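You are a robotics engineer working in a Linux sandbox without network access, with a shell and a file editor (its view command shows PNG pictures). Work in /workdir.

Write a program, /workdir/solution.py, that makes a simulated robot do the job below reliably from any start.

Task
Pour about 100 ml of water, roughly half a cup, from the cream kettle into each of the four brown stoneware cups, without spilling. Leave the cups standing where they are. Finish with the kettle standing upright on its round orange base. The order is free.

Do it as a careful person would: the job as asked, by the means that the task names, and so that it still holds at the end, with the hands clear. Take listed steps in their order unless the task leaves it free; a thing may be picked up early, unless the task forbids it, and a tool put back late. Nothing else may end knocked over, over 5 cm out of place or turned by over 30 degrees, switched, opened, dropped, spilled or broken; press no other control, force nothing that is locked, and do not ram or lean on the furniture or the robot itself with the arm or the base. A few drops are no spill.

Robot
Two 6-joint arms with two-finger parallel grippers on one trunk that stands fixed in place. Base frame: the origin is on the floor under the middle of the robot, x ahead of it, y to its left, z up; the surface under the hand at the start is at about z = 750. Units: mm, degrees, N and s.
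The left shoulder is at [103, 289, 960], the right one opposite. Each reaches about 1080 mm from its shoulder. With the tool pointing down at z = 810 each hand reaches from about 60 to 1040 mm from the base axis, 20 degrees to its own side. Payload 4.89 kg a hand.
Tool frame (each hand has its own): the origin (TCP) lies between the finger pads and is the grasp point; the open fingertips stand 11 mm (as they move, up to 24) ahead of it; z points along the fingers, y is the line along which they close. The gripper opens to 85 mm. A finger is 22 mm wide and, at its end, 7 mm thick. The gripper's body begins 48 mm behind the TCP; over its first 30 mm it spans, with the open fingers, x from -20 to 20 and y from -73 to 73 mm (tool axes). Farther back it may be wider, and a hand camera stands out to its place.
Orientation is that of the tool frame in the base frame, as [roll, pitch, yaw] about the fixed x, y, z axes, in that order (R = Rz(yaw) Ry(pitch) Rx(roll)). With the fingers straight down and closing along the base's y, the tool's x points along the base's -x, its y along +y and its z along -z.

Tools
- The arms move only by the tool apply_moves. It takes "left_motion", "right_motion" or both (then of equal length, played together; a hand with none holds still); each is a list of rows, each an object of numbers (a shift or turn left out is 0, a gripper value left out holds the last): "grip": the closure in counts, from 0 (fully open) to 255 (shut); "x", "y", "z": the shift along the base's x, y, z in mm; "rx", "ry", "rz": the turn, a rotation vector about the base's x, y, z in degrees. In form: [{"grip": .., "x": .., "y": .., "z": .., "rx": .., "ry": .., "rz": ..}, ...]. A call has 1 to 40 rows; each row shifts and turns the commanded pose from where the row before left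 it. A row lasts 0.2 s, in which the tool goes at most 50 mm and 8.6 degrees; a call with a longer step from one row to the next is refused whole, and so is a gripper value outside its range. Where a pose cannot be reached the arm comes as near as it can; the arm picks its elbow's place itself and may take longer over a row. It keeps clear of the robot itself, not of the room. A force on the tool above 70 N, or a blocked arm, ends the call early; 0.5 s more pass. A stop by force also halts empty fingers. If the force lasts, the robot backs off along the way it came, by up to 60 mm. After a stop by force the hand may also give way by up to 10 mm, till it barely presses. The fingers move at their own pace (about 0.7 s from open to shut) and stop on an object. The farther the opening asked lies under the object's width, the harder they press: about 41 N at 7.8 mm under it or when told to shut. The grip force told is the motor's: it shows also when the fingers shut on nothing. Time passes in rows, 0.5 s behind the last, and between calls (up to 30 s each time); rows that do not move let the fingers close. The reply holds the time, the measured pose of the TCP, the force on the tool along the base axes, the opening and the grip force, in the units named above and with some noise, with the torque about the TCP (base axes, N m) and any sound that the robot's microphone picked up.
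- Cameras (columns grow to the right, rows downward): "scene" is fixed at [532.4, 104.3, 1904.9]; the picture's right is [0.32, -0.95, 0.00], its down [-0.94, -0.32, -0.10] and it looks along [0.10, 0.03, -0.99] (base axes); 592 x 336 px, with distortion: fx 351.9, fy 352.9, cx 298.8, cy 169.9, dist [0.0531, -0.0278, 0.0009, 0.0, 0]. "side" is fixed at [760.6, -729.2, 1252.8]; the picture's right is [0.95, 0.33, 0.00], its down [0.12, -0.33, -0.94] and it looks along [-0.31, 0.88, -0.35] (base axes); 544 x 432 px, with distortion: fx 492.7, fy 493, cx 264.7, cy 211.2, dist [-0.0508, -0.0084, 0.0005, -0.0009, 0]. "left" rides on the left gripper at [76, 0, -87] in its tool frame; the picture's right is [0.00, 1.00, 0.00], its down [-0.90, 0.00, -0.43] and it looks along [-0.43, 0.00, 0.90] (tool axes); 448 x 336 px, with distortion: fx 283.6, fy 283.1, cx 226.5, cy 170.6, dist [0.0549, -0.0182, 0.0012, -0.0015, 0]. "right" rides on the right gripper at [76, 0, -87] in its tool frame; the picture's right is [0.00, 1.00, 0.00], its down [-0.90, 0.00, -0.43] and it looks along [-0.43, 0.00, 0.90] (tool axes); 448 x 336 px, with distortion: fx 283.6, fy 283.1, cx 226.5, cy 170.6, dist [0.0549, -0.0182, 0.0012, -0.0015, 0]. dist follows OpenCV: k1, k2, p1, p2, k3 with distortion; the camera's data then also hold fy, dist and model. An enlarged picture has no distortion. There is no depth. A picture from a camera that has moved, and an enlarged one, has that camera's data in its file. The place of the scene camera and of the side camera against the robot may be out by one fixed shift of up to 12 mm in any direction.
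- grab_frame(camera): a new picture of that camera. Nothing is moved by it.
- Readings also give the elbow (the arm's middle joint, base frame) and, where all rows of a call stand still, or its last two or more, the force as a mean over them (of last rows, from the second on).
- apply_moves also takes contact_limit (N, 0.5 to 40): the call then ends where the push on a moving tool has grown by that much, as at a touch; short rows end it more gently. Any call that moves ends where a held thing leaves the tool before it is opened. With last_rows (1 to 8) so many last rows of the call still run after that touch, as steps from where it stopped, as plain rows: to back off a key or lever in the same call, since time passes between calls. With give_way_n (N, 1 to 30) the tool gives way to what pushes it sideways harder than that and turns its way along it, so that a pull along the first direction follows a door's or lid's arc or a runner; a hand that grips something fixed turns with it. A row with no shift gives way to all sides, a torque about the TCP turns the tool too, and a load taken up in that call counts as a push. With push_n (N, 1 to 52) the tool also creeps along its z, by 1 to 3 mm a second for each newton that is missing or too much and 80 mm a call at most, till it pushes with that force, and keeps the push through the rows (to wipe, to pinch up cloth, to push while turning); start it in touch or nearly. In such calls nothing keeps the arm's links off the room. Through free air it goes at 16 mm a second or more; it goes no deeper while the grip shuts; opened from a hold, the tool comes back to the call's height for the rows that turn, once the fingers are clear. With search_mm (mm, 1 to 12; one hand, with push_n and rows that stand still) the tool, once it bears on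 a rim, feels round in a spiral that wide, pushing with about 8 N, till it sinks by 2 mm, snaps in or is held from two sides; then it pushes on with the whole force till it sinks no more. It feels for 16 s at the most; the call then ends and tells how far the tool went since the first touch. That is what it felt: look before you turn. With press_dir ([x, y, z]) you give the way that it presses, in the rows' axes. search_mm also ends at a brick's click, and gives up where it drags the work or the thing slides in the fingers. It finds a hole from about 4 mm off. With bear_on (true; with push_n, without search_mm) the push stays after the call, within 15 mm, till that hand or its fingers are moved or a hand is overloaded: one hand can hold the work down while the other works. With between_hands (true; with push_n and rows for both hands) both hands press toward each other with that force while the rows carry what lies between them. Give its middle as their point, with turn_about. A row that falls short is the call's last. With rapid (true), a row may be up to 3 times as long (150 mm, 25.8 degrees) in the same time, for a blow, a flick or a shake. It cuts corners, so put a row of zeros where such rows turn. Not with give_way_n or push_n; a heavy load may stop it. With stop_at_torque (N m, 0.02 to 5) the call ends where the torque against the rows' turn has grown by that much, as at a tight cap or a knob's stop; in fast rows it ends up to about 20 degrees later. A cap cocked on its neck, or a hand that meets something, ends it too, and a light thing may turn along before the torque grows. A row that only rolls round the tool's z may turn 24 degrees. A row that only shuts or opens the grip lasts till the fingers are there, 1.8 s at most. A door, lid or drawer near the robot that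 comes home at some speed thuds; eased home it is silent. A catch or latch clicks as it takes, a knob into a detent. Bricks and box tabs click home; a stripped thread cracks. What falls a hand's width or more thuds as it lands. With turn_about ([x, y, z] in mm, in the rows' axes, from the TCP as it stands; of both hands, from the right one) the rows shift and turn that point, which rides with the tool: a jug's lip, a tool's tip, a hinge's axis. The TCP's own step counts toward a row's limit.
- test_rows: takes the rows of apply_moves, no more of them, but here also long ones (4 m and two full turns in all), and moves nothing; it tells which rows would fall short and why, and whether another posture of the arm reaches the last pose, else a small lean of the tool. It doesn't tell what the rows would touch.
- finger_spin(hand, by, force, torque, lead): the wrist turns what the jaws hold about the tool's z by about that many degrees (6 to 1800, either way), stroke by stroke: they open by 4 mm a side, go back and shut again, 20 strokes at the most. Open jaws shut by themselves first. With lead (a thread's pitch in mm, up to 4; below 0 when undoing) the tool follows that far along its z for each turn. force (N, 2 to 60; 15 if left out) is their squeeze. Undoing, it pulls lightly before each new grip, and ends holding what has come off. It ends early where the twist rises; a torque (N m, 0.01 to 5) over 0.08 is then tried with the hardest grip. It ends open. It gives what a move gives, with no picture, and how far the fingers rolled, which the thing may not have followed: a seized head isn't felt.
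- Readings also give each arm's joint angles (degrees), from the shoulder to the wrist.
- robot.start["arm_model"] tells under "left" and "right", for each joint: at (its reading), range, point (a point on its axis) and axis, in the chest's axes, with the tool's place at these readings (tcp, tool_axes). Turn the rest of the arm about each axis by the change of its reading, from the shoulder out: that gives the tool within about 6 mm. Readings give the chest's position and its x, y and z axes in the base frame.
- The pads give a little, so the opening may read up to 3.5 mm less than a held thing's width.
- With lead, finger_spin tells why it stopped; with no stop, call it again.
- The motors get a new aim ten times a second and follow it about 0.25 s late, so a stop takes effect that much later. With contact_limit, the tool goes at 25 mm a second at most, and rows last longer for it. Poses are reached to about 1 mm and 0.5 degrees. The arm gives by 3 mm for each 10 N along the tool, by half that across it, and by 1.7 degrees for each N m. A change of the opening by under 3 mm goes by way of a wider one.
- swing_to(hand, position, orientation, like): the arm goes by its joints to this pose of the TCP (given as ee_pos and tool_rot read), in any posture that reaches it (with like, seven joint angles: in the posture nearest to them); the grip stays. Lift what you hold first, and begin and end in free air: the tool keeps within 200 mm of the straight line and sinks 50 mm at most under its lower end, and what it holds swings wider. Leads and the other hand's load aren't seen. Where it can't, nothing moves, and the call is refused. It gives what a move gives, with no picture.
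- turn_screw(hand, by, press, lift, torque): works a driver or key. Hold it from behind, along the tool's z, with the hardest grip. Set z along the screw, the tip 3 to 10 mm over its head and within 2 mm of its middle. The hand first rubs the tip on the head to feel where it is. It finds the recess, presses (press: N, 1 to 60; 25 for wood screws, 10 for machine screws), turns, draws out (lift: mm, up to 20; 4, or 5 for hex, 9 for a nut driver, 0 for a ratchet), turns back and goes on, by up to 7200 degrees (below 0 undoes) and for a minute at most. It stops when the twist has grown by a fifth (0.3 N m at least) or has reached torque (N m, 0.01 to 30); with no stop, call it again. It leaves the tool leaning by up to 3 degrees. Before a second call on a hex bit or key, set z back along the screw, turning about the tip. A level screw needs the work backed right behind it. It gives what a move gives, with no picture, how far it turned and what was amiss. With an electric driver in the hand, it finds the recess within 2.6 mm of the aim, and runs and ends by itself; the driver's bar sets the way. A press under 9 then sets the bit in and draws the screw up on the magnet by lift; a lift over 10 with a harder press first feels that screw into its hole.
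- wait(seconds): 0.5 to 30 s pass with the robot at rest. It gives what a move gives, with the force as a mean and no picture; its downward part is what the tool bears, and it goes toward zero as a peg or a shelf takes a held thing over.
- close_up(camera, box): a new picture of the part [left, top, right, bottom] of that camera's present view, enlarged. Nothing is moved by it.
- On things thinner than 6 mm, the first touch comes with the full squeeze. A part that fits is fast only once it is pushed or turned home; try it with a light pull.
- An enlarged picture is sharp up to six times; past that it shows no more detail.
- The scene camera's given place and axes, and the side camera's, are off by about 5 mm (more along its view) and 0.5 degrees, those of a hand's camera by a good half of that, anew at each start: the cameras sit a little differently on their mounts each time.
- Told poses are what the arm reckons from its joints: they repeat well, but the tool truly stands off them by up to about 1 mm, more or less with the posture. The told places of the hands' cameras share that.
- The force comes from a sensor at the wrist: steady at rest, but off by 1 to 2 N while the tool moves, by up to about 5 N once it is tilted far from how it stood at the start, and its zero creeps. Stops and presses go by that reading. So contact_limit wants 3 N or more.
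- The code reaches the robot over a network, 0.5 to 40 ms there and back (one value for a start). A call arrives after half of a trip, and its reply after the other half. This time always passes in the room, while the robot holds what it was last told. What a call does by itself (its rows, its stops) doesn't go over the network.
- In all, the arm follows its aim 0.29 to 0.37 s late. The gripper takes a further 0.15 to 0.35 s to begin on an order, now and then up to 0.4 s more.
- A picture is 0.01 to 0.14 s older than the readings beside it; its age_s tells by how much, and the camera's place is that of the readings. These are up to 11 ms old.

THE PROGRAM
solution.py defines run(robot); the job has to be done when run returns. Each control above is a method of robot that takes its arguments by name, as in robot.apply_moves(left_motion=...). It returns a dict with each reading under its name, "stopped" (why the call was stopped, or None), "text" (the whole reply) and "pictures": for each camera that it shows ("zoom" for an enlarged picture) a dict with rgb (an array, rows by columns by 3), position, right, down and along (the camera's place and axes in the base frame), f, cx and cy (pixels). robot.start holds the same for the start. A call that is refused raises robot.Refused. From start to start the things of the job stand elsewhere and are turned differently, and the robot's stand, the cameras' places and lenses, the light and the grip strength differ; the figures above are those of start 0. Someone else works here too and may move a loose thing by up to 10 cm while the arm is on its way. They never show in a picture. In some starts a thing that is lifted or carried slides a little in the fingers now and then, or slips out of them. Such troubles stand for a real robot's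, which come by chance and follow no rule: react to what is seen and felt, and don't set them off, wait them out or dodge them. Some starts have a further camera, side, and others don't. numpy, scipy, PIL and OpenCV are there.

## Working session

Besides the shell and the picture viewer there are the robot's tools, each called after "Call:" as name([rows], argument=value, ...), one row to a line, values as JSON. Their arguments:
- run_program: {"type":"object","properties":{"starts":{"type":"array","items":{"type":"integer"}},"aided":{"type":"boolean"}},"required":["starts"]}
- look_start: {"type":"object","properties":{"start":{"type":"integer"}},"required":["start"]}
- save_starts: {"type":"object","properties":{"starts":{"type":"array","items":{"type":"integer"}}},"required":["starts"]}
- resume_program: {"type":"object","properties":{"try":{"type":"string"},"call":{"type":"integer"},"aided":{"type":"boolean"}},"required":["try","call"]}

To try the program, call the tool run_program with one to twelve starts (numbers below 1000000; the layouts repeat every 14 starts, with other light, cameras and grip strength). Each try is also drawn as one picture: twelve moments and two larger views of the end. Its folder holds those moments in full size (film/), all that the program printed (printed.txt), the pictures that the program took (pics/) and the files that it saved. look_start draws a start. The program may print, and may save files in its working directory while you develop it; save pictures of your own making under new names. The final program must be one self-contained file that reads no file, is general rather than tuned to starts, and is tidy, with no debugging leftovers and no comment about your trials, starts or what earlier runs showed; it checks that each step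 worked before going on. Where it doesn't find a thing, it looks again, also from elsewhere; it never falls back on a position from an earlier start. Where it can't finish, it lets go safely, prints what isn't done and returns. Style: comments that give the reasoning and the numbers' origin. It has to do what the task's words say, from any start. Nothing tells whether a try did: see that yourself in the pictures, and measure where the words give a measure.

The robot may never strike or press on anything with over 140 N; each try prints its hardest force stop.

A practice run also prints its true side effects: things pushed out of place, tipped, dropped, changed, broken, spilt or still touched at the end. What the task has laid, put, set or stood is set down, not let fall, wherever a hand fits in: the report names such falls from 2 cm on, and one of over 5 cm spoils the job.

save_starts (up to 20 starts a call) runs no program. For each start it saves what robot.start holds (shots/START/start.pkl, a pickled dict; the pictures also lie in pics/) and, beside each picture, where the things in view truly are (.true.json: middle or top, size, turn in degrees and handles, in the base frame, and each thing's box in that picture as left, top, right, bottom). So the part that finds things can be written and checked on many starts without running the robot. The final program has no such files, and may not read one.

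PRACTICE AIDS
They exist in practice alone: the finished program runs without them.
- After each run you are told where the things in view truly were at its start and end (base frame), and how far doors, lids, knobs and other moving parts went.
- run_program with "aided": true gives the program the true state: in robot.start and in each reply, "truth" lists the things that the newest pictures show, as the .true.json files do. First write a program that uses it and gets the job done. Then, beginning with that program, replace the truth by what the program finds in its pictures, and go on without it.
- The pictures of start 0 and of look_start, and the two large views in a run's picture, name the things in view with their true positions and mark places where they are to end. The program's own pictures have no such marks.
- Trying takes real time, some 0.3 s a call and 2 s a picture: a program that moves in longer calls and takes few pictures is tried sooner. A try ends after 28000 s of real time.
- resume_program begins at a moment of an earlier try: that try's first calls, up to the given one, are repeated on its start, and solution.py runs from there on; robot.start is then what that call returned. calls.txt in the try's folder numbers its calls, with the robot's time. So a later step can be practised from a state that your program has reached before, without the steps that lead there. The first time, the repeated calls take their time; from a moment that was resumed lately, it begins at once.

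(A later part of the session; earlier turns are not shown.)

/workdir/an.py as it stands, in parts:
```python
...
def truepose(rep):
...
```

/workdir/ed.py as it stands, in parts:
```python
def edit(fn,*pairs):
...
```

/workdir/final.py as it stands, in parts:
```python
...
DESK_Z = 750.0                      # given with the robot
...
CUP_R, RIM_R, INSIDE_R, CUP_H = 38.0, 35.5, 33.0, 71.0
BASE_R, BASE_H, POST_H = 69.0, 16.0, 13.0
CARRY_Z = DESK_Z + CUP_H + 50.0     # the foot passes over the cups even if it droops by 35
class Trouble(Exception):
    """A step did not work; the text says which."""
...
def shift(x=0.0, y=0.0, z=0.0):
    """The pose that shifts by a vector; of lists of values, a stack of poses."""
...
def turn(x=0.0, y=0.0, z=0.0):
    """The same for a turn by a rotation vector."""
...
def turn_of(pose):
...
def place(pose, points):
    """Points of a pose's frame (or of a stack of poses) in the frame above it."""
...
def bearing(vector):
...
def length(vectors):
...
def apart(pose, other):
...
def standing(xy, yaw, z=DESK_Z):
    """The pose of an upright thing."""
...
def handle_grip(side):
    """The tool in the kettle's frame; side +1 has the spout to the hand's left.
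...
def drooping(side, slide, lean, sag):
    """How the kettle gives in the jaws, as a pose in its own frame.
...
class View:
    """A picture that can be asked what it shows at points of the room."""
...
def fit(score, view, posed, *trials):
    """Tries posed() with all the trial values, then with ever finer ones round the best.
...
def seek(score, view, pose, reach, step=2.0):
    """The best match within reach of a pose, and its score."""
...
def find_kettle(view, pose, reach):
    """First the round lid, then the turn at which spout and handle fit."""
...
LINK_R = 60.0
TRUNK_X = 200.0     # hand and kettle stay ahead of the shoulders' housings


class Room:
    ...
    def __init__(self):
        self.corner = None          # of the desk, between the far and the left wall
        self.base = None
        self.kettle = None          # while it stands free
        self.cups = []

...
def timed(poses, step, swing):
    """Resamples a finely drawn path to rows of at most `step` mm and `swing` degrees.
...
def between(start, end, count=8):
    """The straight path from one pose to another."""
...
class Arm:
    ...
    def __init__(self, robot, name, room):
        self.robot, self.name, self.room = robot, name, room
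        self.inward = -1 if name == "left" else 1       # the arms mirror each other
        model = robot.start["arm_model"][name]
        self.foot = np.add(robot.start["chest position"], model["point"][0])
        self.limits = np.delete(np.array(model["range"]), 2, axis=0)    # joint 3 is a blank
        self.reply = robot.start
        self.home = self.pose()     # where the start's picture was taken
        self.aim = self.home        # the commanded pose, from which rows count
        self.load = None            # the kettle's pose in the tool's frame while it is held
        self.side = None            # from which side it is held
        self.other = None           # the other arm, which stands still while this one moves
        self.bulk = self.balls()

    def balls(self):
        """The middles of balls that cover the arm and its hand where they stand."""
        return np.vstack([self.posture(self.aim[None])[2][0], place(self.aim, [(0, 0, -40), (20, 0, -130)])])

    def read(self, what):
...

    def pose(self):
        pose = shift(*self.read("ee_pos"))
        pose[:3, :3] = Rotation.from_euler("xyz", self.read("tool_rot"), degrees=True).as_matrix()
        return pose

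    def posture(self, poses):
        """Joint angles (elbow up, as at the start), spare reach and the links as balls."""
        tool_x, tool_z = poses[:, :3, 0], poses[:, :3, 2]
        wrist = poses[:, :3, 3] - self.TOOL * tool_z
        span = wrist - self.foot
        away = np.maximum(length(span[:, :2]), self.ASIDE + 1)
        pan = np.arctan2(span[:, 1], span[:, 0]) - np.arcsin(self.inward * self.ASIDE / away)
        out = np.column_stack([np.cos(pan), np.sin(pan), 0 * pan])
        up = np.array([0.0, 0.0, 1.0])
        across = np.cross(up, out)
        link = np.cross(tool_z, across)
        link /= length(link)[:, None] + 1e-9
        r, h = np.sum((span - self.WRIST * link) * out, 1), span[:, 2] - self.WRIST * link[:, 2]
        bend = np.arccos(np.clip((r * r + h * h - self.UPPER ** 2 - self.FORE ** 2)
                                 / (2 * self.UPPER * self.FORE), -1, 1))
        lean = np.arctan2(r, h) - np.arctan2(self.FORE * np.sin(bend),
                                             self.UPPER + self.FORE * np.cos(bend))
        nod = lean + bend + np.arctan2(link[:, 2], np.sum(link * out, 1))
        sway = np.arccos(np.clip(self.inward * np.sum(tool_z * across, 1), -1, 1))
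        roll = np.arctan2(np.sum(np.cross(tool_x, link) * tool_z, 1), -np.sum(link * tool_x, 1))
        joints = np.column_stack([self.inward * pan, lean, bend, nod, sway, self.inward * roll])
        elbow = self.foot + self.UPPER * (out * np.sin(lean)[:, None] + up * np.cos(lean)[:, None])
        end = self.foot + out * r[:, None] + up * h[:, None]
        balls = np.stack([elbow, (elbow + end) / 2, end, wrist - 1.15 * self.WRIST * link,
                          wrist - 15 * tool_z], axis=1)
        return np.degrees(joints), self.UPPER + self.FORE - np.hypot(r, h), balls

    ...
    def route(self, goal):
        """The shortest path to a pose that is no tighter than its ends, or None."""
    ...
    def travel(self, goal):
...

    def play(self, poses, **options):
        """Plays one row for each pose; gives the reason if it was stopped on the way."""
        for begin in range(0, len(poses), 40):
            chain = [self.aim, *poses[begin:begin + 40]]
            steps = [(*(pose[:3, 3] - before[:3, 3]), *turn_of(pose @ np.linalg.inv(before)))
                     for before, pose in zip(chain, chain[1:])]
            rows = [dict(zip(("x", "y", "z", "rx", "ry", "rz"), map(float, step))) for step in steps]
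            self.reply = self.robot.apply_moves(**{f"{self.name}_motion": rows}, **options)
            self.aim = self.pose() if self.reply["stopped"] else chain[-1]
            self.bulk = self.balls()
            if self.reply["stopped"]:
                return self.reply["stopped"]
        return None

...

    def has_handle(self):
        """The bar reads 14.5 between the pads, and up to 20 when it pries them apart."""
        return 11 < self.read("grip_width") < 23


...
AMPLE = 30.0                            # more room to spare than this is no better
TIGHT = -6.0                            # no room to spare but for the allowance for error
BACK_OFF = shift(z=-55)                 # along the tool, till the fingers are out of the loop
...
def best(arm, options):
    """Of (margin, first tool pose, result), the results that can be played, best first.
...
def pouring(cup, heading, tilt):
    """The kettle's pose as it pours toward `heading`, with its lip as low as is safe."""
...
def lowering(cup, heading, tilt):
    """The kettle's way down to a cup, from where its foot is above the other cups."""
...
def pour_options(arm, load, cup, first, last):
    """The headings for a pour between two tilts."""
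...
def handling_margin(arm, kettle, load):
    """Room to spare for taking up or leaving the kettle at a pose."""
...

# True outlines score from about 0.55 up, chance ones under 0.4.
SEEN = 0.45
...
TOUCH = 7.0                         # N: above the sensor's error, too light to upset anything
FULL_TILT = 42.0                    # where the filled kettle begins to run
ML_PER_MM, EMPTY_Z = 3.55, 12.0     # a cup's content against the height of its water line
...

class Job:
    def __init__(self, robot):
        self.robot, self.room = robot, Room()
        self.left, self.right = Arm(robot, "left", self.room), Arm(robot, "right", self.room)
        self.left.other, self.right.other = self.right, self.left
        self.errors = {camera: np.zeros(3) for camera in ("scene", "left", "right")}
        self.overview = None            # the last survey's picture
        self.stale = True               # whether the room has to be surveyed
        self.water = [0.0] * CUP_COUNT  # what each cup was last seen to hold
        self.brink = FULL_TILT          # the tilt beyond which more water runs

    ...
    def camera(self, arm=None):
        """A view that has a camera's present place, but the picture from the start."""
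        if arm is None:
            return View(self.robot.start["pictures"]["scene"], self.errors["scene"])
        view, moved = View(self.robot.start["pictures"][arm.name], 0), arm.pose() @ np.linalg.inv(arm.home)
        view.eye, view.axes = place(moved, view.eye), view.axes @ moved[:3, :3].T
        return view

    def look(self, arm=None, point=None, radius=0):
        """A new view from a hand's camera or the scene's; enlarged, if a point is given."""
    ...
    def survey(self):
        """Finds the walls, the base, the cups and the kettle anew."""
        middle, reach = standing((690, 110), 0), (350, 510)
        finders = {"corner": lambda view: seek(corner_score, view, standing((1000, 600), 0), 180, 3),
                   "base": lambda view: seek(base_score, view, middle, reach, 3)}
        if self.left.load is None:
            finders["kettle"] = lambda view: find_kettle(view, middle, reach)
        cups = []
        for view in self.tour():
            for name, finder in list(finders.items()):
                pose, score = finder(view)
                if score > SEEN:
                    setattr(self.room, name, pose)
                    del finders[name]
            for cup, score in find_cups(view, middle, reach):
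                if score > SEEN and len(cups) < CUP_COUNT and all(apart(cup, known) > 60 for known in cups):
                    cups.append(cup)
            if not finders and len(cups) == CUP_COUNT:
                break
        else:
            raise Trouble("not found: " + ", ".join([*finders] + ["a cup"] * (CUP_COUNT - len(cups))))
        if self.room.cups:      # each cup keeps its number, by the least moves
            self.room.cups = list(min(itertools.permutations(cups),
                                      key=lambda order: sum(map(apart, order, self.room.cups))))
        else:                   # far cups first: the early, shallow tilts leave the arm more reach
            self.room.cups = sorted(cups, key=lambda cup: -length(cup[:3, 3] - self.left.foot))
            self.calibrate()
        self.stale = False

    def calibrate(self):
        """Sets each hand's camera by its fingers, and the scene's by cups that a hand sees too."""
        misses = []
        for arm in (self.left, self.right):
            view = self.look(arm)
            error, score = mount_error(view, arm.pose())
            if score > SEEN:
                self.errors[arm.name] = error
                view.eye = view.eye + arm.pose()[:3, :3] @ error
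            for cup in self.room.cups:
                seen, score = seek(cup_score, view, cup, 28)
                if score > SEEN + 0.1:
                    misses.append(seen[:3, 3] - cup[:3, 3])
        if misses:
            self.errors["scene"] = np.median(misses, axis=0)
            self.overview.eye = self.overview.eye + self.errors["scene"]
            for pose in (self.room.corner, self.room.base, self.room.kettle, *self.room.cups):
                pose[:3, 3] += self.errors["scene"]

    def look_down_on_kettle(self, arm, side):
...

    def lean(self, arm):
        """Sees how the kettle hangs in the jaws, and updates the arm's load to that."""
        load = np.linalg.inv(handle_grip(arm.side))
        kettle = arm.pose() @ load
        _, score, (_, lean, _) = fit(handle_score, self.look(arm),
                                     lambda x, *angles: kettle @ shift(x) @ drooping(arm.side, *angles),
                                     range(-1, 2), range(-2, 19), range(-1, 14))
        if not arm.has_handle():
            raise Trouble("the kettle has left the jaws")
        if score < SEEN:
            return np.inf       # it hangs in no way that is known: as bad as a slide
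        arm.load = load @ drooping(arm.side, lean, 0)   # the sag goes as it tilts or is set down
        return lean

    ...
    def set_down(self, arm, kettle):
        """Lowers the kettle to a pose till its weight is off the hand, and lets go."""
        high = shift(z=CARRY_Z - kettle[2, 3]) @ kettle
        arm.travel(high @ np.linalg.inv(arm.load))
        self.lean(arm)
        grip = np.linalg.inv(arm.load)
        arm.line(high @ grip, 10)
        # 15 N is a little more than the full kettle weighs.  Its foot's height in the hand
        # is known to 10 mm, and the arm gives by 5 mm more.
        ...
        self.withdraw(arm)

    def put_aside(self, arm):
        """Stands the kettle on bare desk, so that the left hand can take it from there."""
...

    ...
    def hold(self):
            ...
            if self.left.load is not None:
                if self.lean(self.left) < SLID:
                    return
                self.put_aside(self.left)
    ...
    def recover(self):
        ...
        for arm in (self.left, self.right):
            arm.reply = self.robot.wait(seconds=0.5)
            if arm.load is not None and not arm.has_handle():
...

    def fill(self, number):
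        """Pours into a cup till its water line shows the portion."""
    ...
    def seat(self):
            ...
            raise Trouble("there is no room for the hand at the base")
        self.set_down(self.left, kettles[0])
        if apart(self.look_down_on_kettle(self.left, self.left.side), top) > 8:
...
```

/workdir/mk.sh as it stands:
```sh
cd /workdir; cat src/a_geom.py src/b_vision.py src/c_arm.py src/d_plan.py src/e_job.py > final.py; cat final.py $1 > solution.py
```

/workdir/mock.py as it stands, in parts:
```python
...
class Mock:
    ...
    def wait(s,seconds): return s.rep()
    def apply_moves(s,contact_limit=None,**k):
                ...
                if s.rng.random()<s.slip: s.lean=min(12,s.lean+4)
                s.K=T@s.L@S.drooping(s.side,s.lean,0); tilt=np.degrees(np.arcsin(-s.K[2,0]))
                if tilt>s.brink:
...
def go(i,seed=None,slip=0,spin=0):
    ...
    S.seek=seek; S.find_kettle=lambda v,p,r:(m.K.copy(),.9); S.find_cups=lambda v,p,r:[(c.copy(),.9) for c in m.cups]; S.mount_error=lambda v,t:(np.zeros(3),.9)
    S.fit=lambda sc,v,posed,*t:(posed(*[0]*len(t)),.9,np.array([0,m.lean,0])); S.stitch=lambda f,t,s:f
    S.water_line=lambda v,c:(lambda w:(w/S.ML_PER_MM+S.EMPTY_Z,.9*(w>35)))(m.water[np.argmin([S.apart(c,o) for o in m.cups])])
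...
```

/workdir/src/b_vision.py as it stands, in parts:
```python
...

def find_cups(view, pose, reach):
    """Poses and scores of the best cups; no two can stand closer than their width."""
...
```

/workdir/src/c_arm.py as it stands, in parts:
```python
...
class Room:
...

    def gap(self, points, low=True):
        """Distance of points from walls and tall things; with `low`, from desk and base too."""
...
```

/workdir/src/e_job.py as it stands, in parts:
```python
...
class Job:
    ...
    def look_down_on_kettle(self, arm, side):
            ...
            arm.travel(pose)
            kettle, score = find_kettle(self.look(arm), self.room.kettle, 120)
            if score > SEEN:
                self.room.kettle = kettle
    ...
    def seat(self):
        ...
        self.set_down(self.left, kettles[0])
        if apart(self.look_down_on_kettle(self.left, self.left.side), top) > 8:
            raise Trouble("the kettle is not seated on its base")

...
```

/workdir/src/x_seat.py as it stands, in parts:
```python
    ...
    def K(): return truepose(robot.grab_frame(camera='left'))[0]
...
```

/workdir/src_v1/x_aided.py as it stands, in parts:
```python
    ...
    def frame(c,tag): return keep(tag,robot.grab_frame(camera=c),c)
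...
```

Call:
resume_program(try="012_start28", call=112, aided=true)

```text
start 28: the program ran to its end; ended at 343 s after 41 calls; force stops 0; side effects: kettle is still touched; picture: runs/014_start28/film.png
truly, at the start (base frame, mm): electric kettle middle [566.0, -188.0, 824.0], turned 10.0 degrees; stoneware cup middle [715.0, 204.0, 785.0], turned -91.0 degrees; stoneware cup middle [816.0, 315.0, 785.0], turned -66.0 degrees; stoneware cup middle [590.0, 323.0, 785.0], turned -14.0 degrees; stoneware cup middle [601.0, 118.0, 785.0], turned 138.0 degrees; kettle base top [812.0, 505.0, 766.0], turned -90.0 degrees; kettle lid middle [550.0, -191.0, 896.0], turned to 0.0 degrees (shut 0.0, open 80.0); kettle lid button middle [621.0, -178.0, 898.0], slid to -0.0 (shut 0.0, open 3.0); mobile phone middle [563.0, 429.0, 755.0], turned -84.0 degrees; kettle switch middle [627.0, -177.0, 765.0], turned to -0.0 degrees (shut 0.0, open 14.0); earbud case lid middle [682.0, 496.0, 770.0], turned to -0.0 degrees (shut 0.0, open 100.0); earbud case middle [682.0, 496.0, 757.0], turned -66.0 degrees; lipstick middle [725.0, 503.0, 755.0], turned -74.0 degrees; kettle cord middle [744.0, 565.0, 753.0]; desk light switch rocker middle [80.0, 584.0, 1143.0], turned to 7.0 degrees (shut -7.0, open 7.0)
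truly, at the end (base frame, mm): electric kettle middle [787.0, 511.0, 872.0], turned 167.0 degrees; stoneware cup middle [715.0, 204.0, 785.0], turned -91.0 degrees; stoneware cup middle [816.0, 315.0, 785.0], turned -66.0 degrees; stoneware cup middle [590.0, 323.0, 785.0], turned -14.0 degrees; stoneware cup middle [601.0, 118.0, 785.0], turned 138.0 degrees; kettle base top [811.0, 506.0, 766.0], turned -94.0 degrees; kettle lid button middle [733.0, 526.0, 947.0], slid to -0.0 (shut 0.0, open 3.0); kettle switch middle [726.0, 524.0, 814.0], turned to 0.0 degrees (shut 0.0, open 14.0); kettle lid middle [804.0, 509.0, 945.0], turned to 0.0 degrees (shut 0.0, open 80.0); earbud case lid middle [682.0, 496.0, 770.0], turned to -0.0 degrees (shut 0.0, open 100.0); lipstick middle [725.0, 499.0, 755.0], turned -74.0 degrees; earbud case middle [682.0, 496.0, 757.0], turned -66.0 degrees; kettle cord middle [747.0, 569.0, 753.0]; kettle base middle [811.0, 506.0, 764.0], turned -94.0 degrees; mobile phone middle [563.0, 429.0, 755.0], turned -84.0 degrees; bottle cap middle [950.0, 523.0, 924.0], turned -52.0 degrees
truly, parts that move: kettle lid turns from 0 (shut) to 80 (open) degrees: 0 at the start, 0 to 0 on the way, 0 at the end; kettle lid button slides from 0 (shut) to 3 (open) mm: -0 at the start, -0 to -0 on the way, -0 at the end; kettle switch turns from 0 (shut) to 14 (open) degrees: -0 at the start, -0 to -0 on the way, 0 at the end; earbud case lid turns from 0 (shut) to 100 (open) degrees: -0 at the start, -0 to -0 on the way, -0 at the end; desk light switch rocker turns from -7 (shut) to 7 (open) degrees: 7 at the start, 7 to 7 on the way, 7 at the end
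7 stopped in row 8 (left hand): the force on the tool changed by as much as was asked; the commanded pose now lies on the row's line, as far along as th
  s t 278 foot [12.5  6.  15.5] rot [-2.5 -9.6] model [11.   5.6 13.7] F [ 2.   0.9 -6.1] lean [-5.2  1.1] 14.7 stopped in row 2 (left hand): it sank and bears again, or is held from two sides; the commanded pose is now the measured one
    
(9, 0) s
  touch t 284 foot [10.4  0.3 13.1] rot [-0.4 -0.7] model [ 9.3  0.  11.8] F [ 2.   1.1 -8.1] lean [-6.3  2.8] 15.7 stopped in row 9 (left hand): the force on the tool changed by as much as was asked; the commanded pose now lies on the row's line, as far along as th
  s t 289 foot [21.5  0.8 17.7] rot [ -0.9 -10.2] model [18.8 -1.6 14. ] F [-0.4  1.7 -4.9] lean [-6.3  1.7] 14.7 stopped in row 2 (left hand): it sank and bears again, or is held from two sides; the commanded pose is now the measured one
    
(0, -9) w
  touch t 296 foot [ 1.  -9.2  0.5] rot [-0.  -0.5] model [ 1.  -8.4  0.4] F [ 1.8  1.  -6.2] lean [-7.6  4.7] 16.3 stopped in row 12 (left hand): the force on the tool changed by as much as was asked; the commanded pose now lies on the row's line, as far along as t
  w t 302 foot [ 5.5 -7.5  2.6] rot [-0.5 -2.7] model [ 1.  -9.3 -1.1] F [ 2.5  1.  -5.3] lean [-7.9  2.4] 15.2 
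    
(0, 9) w
  touch t 309 foot [ 1.1  9.7 12.5] rot [-1.1 -0.8] model [-0.2 10.2 12.2] F [ 1.8  1.4 -8.6] lean [-9.4  2.8] 15.7 stopped in row 9 (left hand): the force on the tool changed by as much as was asked; the commanded pose now lies on the row's line, as far along as th
  w t 315 foot [1.7 7.6 1.2] rot [-1.7 -1.3] model [-0.3 10.9  0.5] F [ 2.   0.6 -5.3] lean [-10.4   2.4] 15.2 
    
(9, 0) w
  touch t 322 foot [ 9.4 -0.8  9.8] rot [-0.2 -0.1] model [ 8.  -1.1  8.8] F [ 1.3  1.5 -8.1] lean [-10.3   1.9] 15.2 stopped in row 10 (left hand): the force on the tool changed by as much as was asked; the commanded pose now lies on the row's line, as far along as t
  w t 328 foot [10.7 -1.1  0.5] rot [-0.5 -0.7] model [ 8.9 -0.8 -0.7] F [ 1.8  0.4 -5.8] lean [-10.7   1.6] 15.2 
    
(-9, 0) w
  touch t 334 foot [-5.7  0.8 12.1] rot [-0.4 -1.8] model [-8.5 -0.1  9.7] F [ 1.8  1.1 -6.6] lean [-11.3   1. ] 14.7 stopped in row 9 (left hand): the force on the tool changed by as much as was asked; the commanded pose now lies on the row's line, as far along as th
  w t 341 foot [-4.9  1.3  7.2] rot [-0.6 -2.2] model [-7.8 -0.2  4.9] F [ 3.7  0.2 -7.1] lean [-11.5   0.9] 14.4
```

```bash
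cd /workdir && cat runs/014_start28/printed.txt
```

```text
(0, 0) s
  touch t 226 foot [ 1.  -0.6  0.6] rot [ 0.1 -0.4] model [ 0.7  0.2 -0. ] F [ 1.6  2.5 -6. ] lean [-3.6  1. ] 14.7 stopped in row 12 (left hand): the force on the tool changed by as much as was asked; the commanded pose now lies on the row's line, as far along as t
  s t 243 foot [ 0.3 -3.8  0.9] rot [-0.5 -1.1] model [-0.5 -4.8 -0. ] F [ 2.8  0.5 -0.3] lean [-3.8  0.9] 14.4 
    
(0, -9) s
  touch t 249 foot [-0.3 -5.9  0.3] rot [0.4 0. ] model [-1.1 -7.6 -0.9] F [ 2.3  3.1 -5.8] lean [-3.7  1. ] 14.7 stopped in row 12 (left hand): the force on the tool changed by as much as was asked; the commanded pose now lies on the row's line, as far along as t
  s t 266 foot [  5.1 -10.8   0.1] rot [ 0.  -0.1] model [  4.2 -11.4  -0.7] F [-2.1  3.  -0.6] lean [-4.4  0.9] 14.7 
    
(0, 9) s
  touch t 272 foot [ 2.5  7.4 13. ] rot [-0.8 -0.6] model [ 1.3  7.5 12. ] F [ 1.4  1.  -7.8] lean [-5.1  1.3] 14.7 stopped in row 8 (left hand): the force on the tool changed by as much as was asked; the commanded pose now lies on the row's line, as far along as th
  s t 278 foot [12.5  6.  15.5] rot [-2.5 -9.6] model [11.   5.6 13.7] F [ 2.   0.9 -6.1] lean [-5.2  1.1] 14.7 stopped in row 2 (left hand): it sank and bears again, or is held from two sides; the commanded pose is now the measured one
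    
(9, 0) s
  touch t 284 foot [10.4  0.3 13.1] rot [-0.4 -0.7] model [ 9.3  0.  11.8] F [ 2.   1.1 -8.1] lean [-6.3  2.8] 15.7 stopped in row 9 (left hand): the force on the tool changed by as much as was asked; the commanded pose now lies on the row's line, as far along as th
  s t 289 foot [21.5  0.8 17.7] rot [ -0.9 -10.2] model [18.8 -1.6 14. ] F [-0.4  1.7 -4.9] lean [-6.3  1.7] 14.7 stopped in row 2 (left hand): it sank and bears again, or is held from two sides; the commanded pose is now the measured one
    
(0, -9) w
  touch t 296 foot [ 1.  -9.2  0.5] rot [-0.  -0.5] model [ 1.  -8.4  0.4] F [ 1.8  1.  -6.2] lean [-7.6  4.7] 16.3 stopped in row 12 (left hand): the force on the tool changed by as much as was asked; the commanded pose now lies on the row's line, as far along as t
  w t 302 foot [ 5.5 -7.5  2.6] rot [-0.5 -2.7] model [ 1.  -9.3 -1.1] F [ 2.5  1.  -5.3] lean [-7.9  2.4] 15.2 
    
(0, 9) w
  touch t 309 foot [ 1.1  9.7 12.5] rot [-1.1 -0.8] model [-0.2 10.2 12.2] F [ 1.8  1.4 -8.6] lean [-9.4  2.8] 15.7 stopped in row 9 (left hand): the force on the tool changed by as much as was asked; the commanded pose now lies on the row's line, as far along as th
  w t 315 foot [1.7 7.6 1.2] rot [-1.7 -1.3] model [-0.3 10.9  0.5] F [ 2.   0.6 -5.3] lean [-10.4   2.4] 15.2 
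    
(9, 0) w
  touch t 322 foot [ 9.4 -0.8  9.8] rot [-0.2 -0.1] model [ 8.  -1.1  8.8] F [ 1.3  1.5 -8.1] lean [-10.3   1.9] 15.2 stopped in row 10 (left hand): the force on the tool changed by as much as was asked; the commanded pose now lies on the row's line, as far along as t
  w t 328 foot [10.7 -1.1  0.5] rot [-0.5 -0.7] model [ 8.9 -0.8 -0.7] F [ 1.8  0.4 -5.8] lean [-10.7   1.6] 15.2 
    
(-9, 0) w
  touch t 334 foot [-5.7  0.8 12.1] rot [-0.4 -1.8] model [-8.5 -0.1  9.7] F [ 1.8  1.1 -6.6] lean [-11.3   1. ] 14.7 stopped in row 9 (left hand): the force on the tool changed by as much as was asked; the commanded pose now lies on the row's line, as far along as th
  w t 341 foot [-4.9  1.3  7.2] rot [-0.6 -2.2] model [-7.8 -0.2  4.9] F [ 3.7  0.2 -7.1] lean [-11.5   0.9] 14.4 
    
```

```bash
cd /workdir && cat > e2.py <<'E'
from ed import edit
edit('src/c_arm.py',
('''        self.reply = robot.start
        self.home = self.pose()     # where the start's picture was taken
        self.aim = self.home        # the commanded pose, from which rows count
        self.load = None            # the kettle's pose in the tool's frame while it is held
        self.side = None            # from which side it is held
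        self.other = None           # the other arm, which stands still while this one moves
        self.bulk = self.balls()

    def balls(self):
        """The middles of balls that cover the arm and its hand where they stand."""
        return np.vstack([self.posture(self.aim[None])[2][0], place(self.aim, [(0, 0, -40), (20, 0, -130)])])
''','''        self.note(robot.start)
        self.home = self.pose       # where the start's picture was taken
        self.load = None            # the kettle's pose in the tool's frame while it is held
        self.side = None            # from which side it is held
        self.firm = False           # whether it has stayed where it was gripped
        self.other = None           # the other arm, which stands still while this one moves

    def note(self, reply):
        """Keeps the readings, the tool's pose and the middles of balls that cover the arm."""
        self.reply = reply
        self.pose = shift(*self.read("ee_pos"))
        self.pose[:3, :3] = Rotation.from_euler("xyz", self.read("tool_rot"), degrees=True).as_matrix()
        self.bulk = np.vstack([self.posture(self.pose[None])[2][0],
                               place(self.pose, [(0, 0, -40), (20, 0, -130)])])
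'''),
(('    def pose(self):','    def posture'),''),
(('    def play(self','    def has_handle'),'''    def send(self, rows, **options):
        self.note(self.robot.apply_moves(**{f"{self.name}_motion": rows}, **options))
        return self.reply["stopped"]

    def play(self, poses, **options):
        """Plays one row for each pose; gives the reason if it was stopped on the way.

        Rows count from the measured pose, which makes up for the arm's give under its load.
        """
        steps = [(*(pose[:3, 3] - before[:3, 3]), *turn_of(pose @ np.linalg.inv(before)))
                 for before, pose in zip([self.pose, *poses], poses)]
        rows = [dict(zip(("x", "y", "z", "rx", "ry", "rz"), map(float, step))) for step in steps]
        for begin in range(0, len(rows), 40):
            stopped = self.send(rows[begin:begin + 40], **options)
            if stopped:
                return stopped
        return None

    def follow(self, poses, **options):
        stopped = self.play(poses, **options)
        if stopped:
            raise Trouble(stopped)
        if apart(self.pose, poses[-1]) > 10:        # the kettle's weight bends the arm by 4 mm
            raise Trouble(f"the {self.name} arm fell short of its aim")

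    def line(self, goal, step, **options):
        self.follow(timed(between(self.pose, goal), step, 5), **options)

    def feel(self, goal):
        """Goes slowly toward a pose; tells whether it touched something on the way."""
        return bool(self.play(timed(between(self.pose, goal), 4, 5), contact_limit=TOUCH))

    def jaws(self, closure):
        self.send([{"grip": closure}])

'''),
('self.aim','self.pose'),
("TRUNK_X = 200.0     # hand and kettle stay ahead of the shoulders' housings\n","TRUNK_X = 200.0     # hand and kettle stay ahead of the shoulders' housings\nTOUCH = 6.5         # N: above the sensor's error, and half of what the kettle weighs\n"))
edit('src/d_plan.py',('arm.aim','arm.pose'),
("TIGHT = -6.0                            # no room to spare but for the allowance for error","TIGHT = -14.0                           # within the cameras' error: worth a try by touch"))
edit('src/e_job.py',
(('# True outlines','class Job'),'''# True outlines score from about 0.55 up, chance ones under 0.4; from close by, both 0.1 more.
SEEN, SEEN_CLOSE = 0.45, 0.56
OPEN, AJAR, SHUT = 0, 160, 255      # ajar is 31 mm: a finger fits between handle and belly
# What has run out of the filled kettle at a tilt, and a cup's content against the height
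# of its water line; both were measured by pouring.
TILTS, POURED = (41.5, 62, 70, 86), (0, 316, 421, 580)
ML_PER_MM, EMPTY_Z = 3.55, 12.0
CLOSE_ENOUGH = 10.0                 # ml; a smaller top-up is lost in the tilt's own error
SLID = 7.5                          # mm: a third of the way off the fingertips
# Where the hands wait, out of the scene camera's way; the left has further spots to look from.
RESTS = {"left": [(360, 330), (400, -100), (560, 330), (560, -60)], "right": [(330, -480)]}
REST_Z = 1090.0


def tilt_for(amount, brink):
    """The tilt at which so much has run out of a kettle that begins to run at `brink`."""
    return np.interp(np.interp(brink, TILTS, POURED) + amount, POURED, TILTS)


'''),
('self.brink = FULL_TILT          #','self.brink = TILTS[0]           #'),('FULL_TILT','TILTS[0]'),
('arm.pose()','arm.pose'),('arm.aim','arm.pose'),('SEEN + 0.1:','SEEN_CLOSE:'),
(('        finders = {"corner"','        cups = []'),'''        finders = {"corner": lambda view: seek(corner_score, view, standing((1000, 600), 0), 180, 3)}
        # Once the kettle is on the base it hides that, and the hand's camera sees to it.
        if self.room.kettle is None or self.room.kettle[2, 3] < DESK_Z + BASE_H / 2:
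            finders["base"] = lambda view: seek(base_score, view, middle, reach, 3)
            if self.left.load is None:
                finders["kettle"] = lambda view: find_kettle(view, middle, reach)
'''),
(('    def lean(','    def put_aside'),'''    def look_at_load(self, arm):
        """Sees how the kettle hangs in the jaws, and gives its pose in the tool's frame."""
        if not arm.has_handle():
            raise Trouble("the kettle has left the jaws")
        load = np.linalg.inv(handle_grip(arm.side))
        sag = 1.2 + 1.9 * (arm.read("grip_width") - 14.8)   # the bar stands askew between the pads
        _, score, (_, slide, lean, sag) = fit(
            handle_score, self.look(arm),
            lambda x, *gives: arm.pose @ load @ shift(x) @ drooping(arm.side, *gives),
            range(-1, 4), range(-5, 24), range(-2, 22, 2), (sag - 1, sag, sag + 1))
        # A slide along the view is hard to see, but it comes with a degree of lean for each mm.
        if score < SEEN_CLOSE or (slide + lean) / 2 > SLID:
            arm.firm = False
        if score < SEEN_CLOSE:
            return arm.load
        arm.load = load @ drooping(arm.side, slide, lean, 0)    # the sag goes when it is tilted
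        return load @ drooping(arm.side, slide, lean, sag)

    # -- handling the kettle

    def take(self, arm, side):
        """Grips the handle and lifts the kettle, unless it is found to need a new plan."""
        grip = handle_grip(side)
        arm.jaws(AJAR)
        kettle = self.look_down_on_kettle(arm, side)
        if handling_margin(arm, kettle, np.linalg.inv(grip)) < TIGHT:
            return
        arm.travel(kettle @ shift(20, 0, 70) @ grip @ BACK_OFF)
        try:
            arm.line(kettle @ grip @ BACK_OFF, 5, contact_limit=TOUCH)
            seen, score, _ = fit(handle_score, self.look(arm), lambda x, y: kettle @ shift(x, y),
                                 range(-8, 9), range(-16, 17))
            if score < SEEN_CLOSE or apart(seen, kettle) > 14:
                raise Trouble("the handle is not before the fingers")
            # 2 mm outward the knuckle has as much room at the belly as the pad at the bar.
            # A brush in the last few mm is no reason to give up: the finger is through.
            entered = seen @ shift(-2) @ grip
            arm.feel(entered)
            if apart(arm.pose, entered) > 5:
                raise Trouble("the fingers do not get into the handle")
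            arm.jaws(SHUT)
            if not arm.has_handle():
                raise Trouble("the jaws did not close on the handle")
        except Trouble:
            self.withdraw(arm)
            raise
        arm.side, arm.load, arm.firm, self.room.kettle = side, np.linalg.inv(grip), True, None
        arm.line(shift(z=CARRY_Z - kettle[2, 3]) @ arm.pose, 12)

    def withdraw(self, arm):
        """Takes the fingers out of the handle and up over the lid."""
        arm.jaws(AJAR)
        arm.load = None
        arm.line(arm.pose @ BACK_OFF, 10)
        arm.line(shift(z=70) @ arm.pose, 25)

    def touch_down(self, arm, kettle):
        """Lowers the kettle, level, onto a pose; gives the height over that at which it bears."""
        grip = np.linalg.inv(self.look_at_load(arm))
        arm.line(shift(z=place(arm.pose @ np.linalg.inv(grip), (0, 0, 0))[2] - kettle[2, 3]) @ kettle @ grip, 10)
        # The foot's height in the hand is known to 5 mm, and arm and grip give by as much.
        if not arm.feel(shift(z=-14) @ kettle @ grip):
            raise Trouble("the kettle found nothing to stand on")
        return arm.pose[2, 3] - (kettle @ grip)[2, 3]

    def set_down(self, arm, kettle, misses=((0, 0),)):
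        """Stands the kettle at a pose, or so far beside it as it has to be to come down fully."""
        arm.travel(shift(z=CARRY_Z - kettle[2, 3]) @ kettle @ np.linalg.inv(arm.load))
        heights = {}
        for miss in misses:
            heights[miss] = self.touch_down(arm, kettle @ shift(*miss))
            if heights[miss] < 5:
                break
            arm.line(shift(z=30 - heights[miss]) @ arm.pose, 8)
        else:
            miss = min(heights, key=heights.get)
            if self.touch_down(arm, kettle @ shift(*miss)) > 15:
                raise Trouble("the kettle does not come down")
        self.room.kettle = kettle
        self.withdraw(arm)

'''),
('''                if self.lean(self.left) < SLID:
                    return''','''                self.look_at_load(self.left)
                if self.left.firm:
                    return'''),
('arm.reply = self.robot.wait(seconds=0.5)','arm.note(self.robot.wait(seconds=0.5))'),
(('        grip = np.linalg.inv(arm.load)\n        for heading','    def fill'),'''        # A slide would take the lip some 20 mm sideways, so the aim is set against that.
        allowance = shift(0, -8 * arm.side, -3)
        load = arm.load @ allowance
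        for heading in best(arm, pour_options(arm, load, cup, ready, end))[:12]:
            down = lowering(cup, heading, ready) @ np.linalg.inv(load)
            if arm.route(down[0]) is not None:
                break
        else:
            raise Trouble("there is no room to pour into a cup")
        arm.travel(down[0])
        try:
            arm.follow(timed(down, 5, 3), contact_limit=TOUCH)
            rim = place(cup, (0, 0, CUP_H))
            if watched and seek(cup_score, self.look(None, rim, 120), cup, 10)[1] < SEEN:
                return False
            self.look_at_load(arm)
            if not arm.firm:
                return False
            grip = np.linalg.inv(arm.load @ allowance)
            # A degree a row up to the brink, then 0.4 (27 ml a second); 3 s let the stream die.
            tilts = [*np.arange(ready, self.brink - 1, 1.0), *np.arange(self.brink - 1, end, 0.4),
                     *[end] * 15, *np.arange(end, ready, -2.0)]
            self.brink = end
            arm.line(pouring(cup, heading, ready) @ grip, 5)
            arm.follow([pouring(cup, heading, tilt) @ grip for tilt in tilts])
            return True
        finally:
            arm.line(down[0], 20)

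'''),
('self.set_down(self.left, kettles[0])','''# The socket finds the post from 7 mm off.  Sideways the hand's camera errs most.
        self.set_down(self.left, kettles[0], ((0, 0), (0, 8), (0, -8), (8, 0), (-8, 0)))'''),
)
E
python3 e2.py && sh mk.sh && grep -n "aim\b\|\.lean(\|pose()" final.py; cat > p1.py <<'E'
import pickle; from final import *
from an import truepose
np.set_printoptions(precision=1,suppress=True,linewidth=200)
for run,r in [('010',r) for r in (24,26,14,22,20,17)]+[('012',r) for r in (35,34,36,31,28,29)]:
    OUT,LOG,EV=pickle.load(open(f'runs/{run}_start{r}/e.pkl','rb'))
    for i,(n,k,rep,who,load_,side) in enumerate(LOG):
        if not who or who[0]!='seat' or 'hold' in who: continue
        if n=='close_up': B=[e for e in EV if e[2]==k][0][3][0]
        if n=='grab_frame' and who[-1]=='look_down_on_kettle':
            p=OUT[k]; v=View(p,p['tool'][:3,:3]@p['err']); K=truepose(p)[0]; top=standing(B[:2,3],bearing(K[:,0]),766)
            P,sc,val=fit(lid_score,v,lambda a,b:top@shift(.9*a,.9*b,np.hypot(a,b))@turn(-b,a),*[np.arange(-12,12.1,.5)]*2)
            Q,s0=seek(lid_score,v,top,40,1.5); E=np.linalg.inv(K)@P
            print(r,val,'%.2f'%sc,'upright %.2f'%s0,(np.linalg.inv(top)@Q)[:2,3],'err handle',place(E,(-94,0,106))-(-94,0,106),turn_of(E))
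E
python3 p1.py
```

```text
565:            raise Trouble(f"the {self.name} arm fell short of its aim")
981:        # A slide would take the lip some 20 mm sideways, so the aim is set against that.
24 [ 0.5 -0.5] 0.54 upright 0.78 [ 1.9 -1.6] err handle [-0.7 -4.   1.4] [0.5 0.5 0. ]
26 [0.  0.5] 0.73 upright 0.80 [0.2 2.4] err handle [1.9 0.8 0.4] [-0.5 -0.1 -0. ]
14 [0.5 0.2] 0.74 upright 0.75 [1.3 1. ] err handle [ 2.2 -0.3  1.2] [-0.3  0.4 -0. ]
22 [ 0.2 -1.2] 0.74 upright 0.79 [ 1.  -2.8] err handle [-0.1 -1.7  1.6] [ 1.2  0.3 -0. ]
20 [-0.5 -1.2] 0.67 upright 0.79 [-1.7 -3.1] err handle [-0.4  1.9  0.4] [ 1.2 -0.5  0. ]
17 [0. 0.] 0.79 upright 0.82 [0.1 0.5] err handle [-0.9 -1.7 -0. ] [0.  0.1 0. ]
35 [-0.5 -0.8] 0.75 upright 0.81 [-1.7 -3. ] err handle [-0.1  3.4  0. ] [ 0.7 -0.5  0. ]
34 [-0.2 -1. ] 0.59 upright 0.79 [-0.4 -2.5] err handle [ 2.4 -2.4  0.6] [ 1.  -0.1 -0. ]
36 [-0.8 -1.8] 0.37 upright 0.75 [-2.4 -5.2] err handle [ 0.4 -3.1  0.6] [ 1.7 -0.8  0. ]
31 [ 0.5 -0.5] 0.67 upright 0.79 [ 2.  -1.8] err handle [ 1.8 -2.5  1.5] [ 0.4  0.5 -0. ]
28 [ 2. -7.] 0.90 upright 0.45 [  5.8 -10.8] err handle [-0.  -3.  -0.3] [-0.5 -0.1  0.1]
28 [ 2.  -6.8] 0.88 upright 0.44 [  6.2 -24.3] err handle [-0.  -2.4 -0.6] [-0.7 -0.1  0.1]
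29 [ 3. -7.] 0.71 upright 0.44 [ 10.6 -25.1] err handle [ 2.2 -1.1 -0.7] [-0.1 -0.3  0.2]
29 [ 3.  -7.2] 0.56 upright 0.29 [  6.6 -15.2] err handle [ 2.2 -1.8 -0.4] [ 0.2 -0.3  0.2]
```

```bash
cd /workdir && cat > e3.py <<'E'
from ed import edit
edit('src/b_vision.py',
('def find_cups(','''def find_perch(view, seat):
    """The kettle's pose on its base: `seat`, unless it rides on the post and so tips by 8 degrees."""
    perched, _, tip = fit(lid_score, view,
                          lambda x, y: seat @ shift(0.9 * x, 0.9 * y, np.hypot(x, y)) @ turn(-y, x),
                          *[np.arange(-12, 12.1, 0.5)] * 2)
    return perched if length(tip) > 4.5 else seat


def find_cups('''))
edit('src/c_arm.py',
('''    def gap(self''','''    def kettle_on_base(self):
        return self.kettle is not None and self.kettle[2, 3] > DESK_Z + BASE_H / 2

    def gap(self'''))
edit('src/e_job.py',
('if self.room.kettle is None or self.room.kettle[2, 3] < DESK_Z + BASE_H / 2:','if not self.room.kettle_on_base():'),
('''            kettle, score = find_kettle(self.look(arm), self.room.kettle, 120)
''','''            view, kettle = self.look(arm), self.room.kettle
            if self.room.kettle_on_base():
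                kettle = find_perch(view, self.room.base @ shift(z=BASE_H))
            kettle, score = find_kettle(view, kettle, 120)
'''),
('shift(z=place(arm.pose @ np.linalg.inv(grip), (0, 0, 0))[2] - kettle[2, 3]) @ kettle @ grip, 10)','XX'),
(('        grip = np.linalg.inv(self.look_at_load(arm))','    def set_down'),'''        down = kettle @ np.linalg.inv(self.look_at_load(arm))
        arm.line(shift(z=arm.pose[2, 3] - down[2, 3]) @ down, 10)
        # The foot's height in the hand is known to 5 mm, and arm and grip each give by as much.
        if not arm.feel(shift(z=-15) @ down):
            raise Trouble("the kettle found nothing to stand on")
        return arm.pose[2, 3] - down[2, 3]

'''),
('''        if apart(self.look_down_on_kettle(self.left, self.left.side), top) > 8:
''','''        kettle = self.look_down_on_kettle(self.left, self.left.side)
        if kettle[2, 3] > top[2, 3] + 1 or apart(kettle, top) > 12:
'''))
edit('src/x_spy.py',('.pose()','.pose'))
edit('mock.py',('S.drooping(s.side,s.lean,0)','S.drooping(s.side,s.lean,s.lean,0)'),('np.array([0,m.lean,0]))','np.array([0,m.lean,m.lean,0] if len(t)==4 else [0]*len(t)))'))
E
python3 e3.py && sh mk.sh src/x_spy.py && time python3 mock.py
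```

```text
0 None K [ 550. -191.] 10 sim 178 pics 44 cpu 2 l [101. 102.  96.  93.] spill 0 []
1 None K [ 516. -106.] -77 sim 178 pics 42 cpu 2 l [ 93. 102. 101.  96.] spill 0 []
2 None K [ 644. -113.] 1 sim 181 pics 45 cpu 2 l [102. 101.  93.  96.] spill 0 []
3 None K [574.  16.] -23 sim 269 pics 57 cpu 3 lll [101. 102.  93.  96.] spill 0 []
4 None K [488. -44.] 33 sim 177 pics 43 cpu 2 l [101. 102.  96.  93.] spill 0 []
5 None K [719. -98.] 44 sim 210 pics 46 cpu 2 ll [101. 102.  96.  93.] spill 0 []
6 None K [641. -28.] 13 sim 180 pics 44 cpu 2 l [102. 101.  93.  96.] spill 0 []
7 None K [573. -74.] 170 sim 180 pics 44 cpu 2 l [102.  93. 101.  96.] spill 0 []
8 None K [692. -96.] 147 sim 177 pics 43 cpu 2 l [101. 102.  96.  93.] spill 0 []
9 None K [ 738. -140.] 156 sim 178 pics 42 cpu 2 l [101. 102.  96.  93.] spill 0 []
10 None K [ 875. -169.] 32 sim 177 pics 43 cpu 2 l [102. 101.  93.  96.] spill 0 []
11 None K [ 533. -218.] -2 sim 222 pics 46 cpu 2 ll [101. 102.  96.  93.] spill 0 []
12 None K [ 877. -117.] 146 sim 218 pics 46 cpu 2 rl [102. 101.  93.  96.] spill 0 []
13 None K [771. -16.] -177 sim 212 pics 48 cpu 2 ll [102. 101.  96.  93.] spill 0 []
real	0m26.072s
user	0m26.010s
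sys	0m0.130s
```

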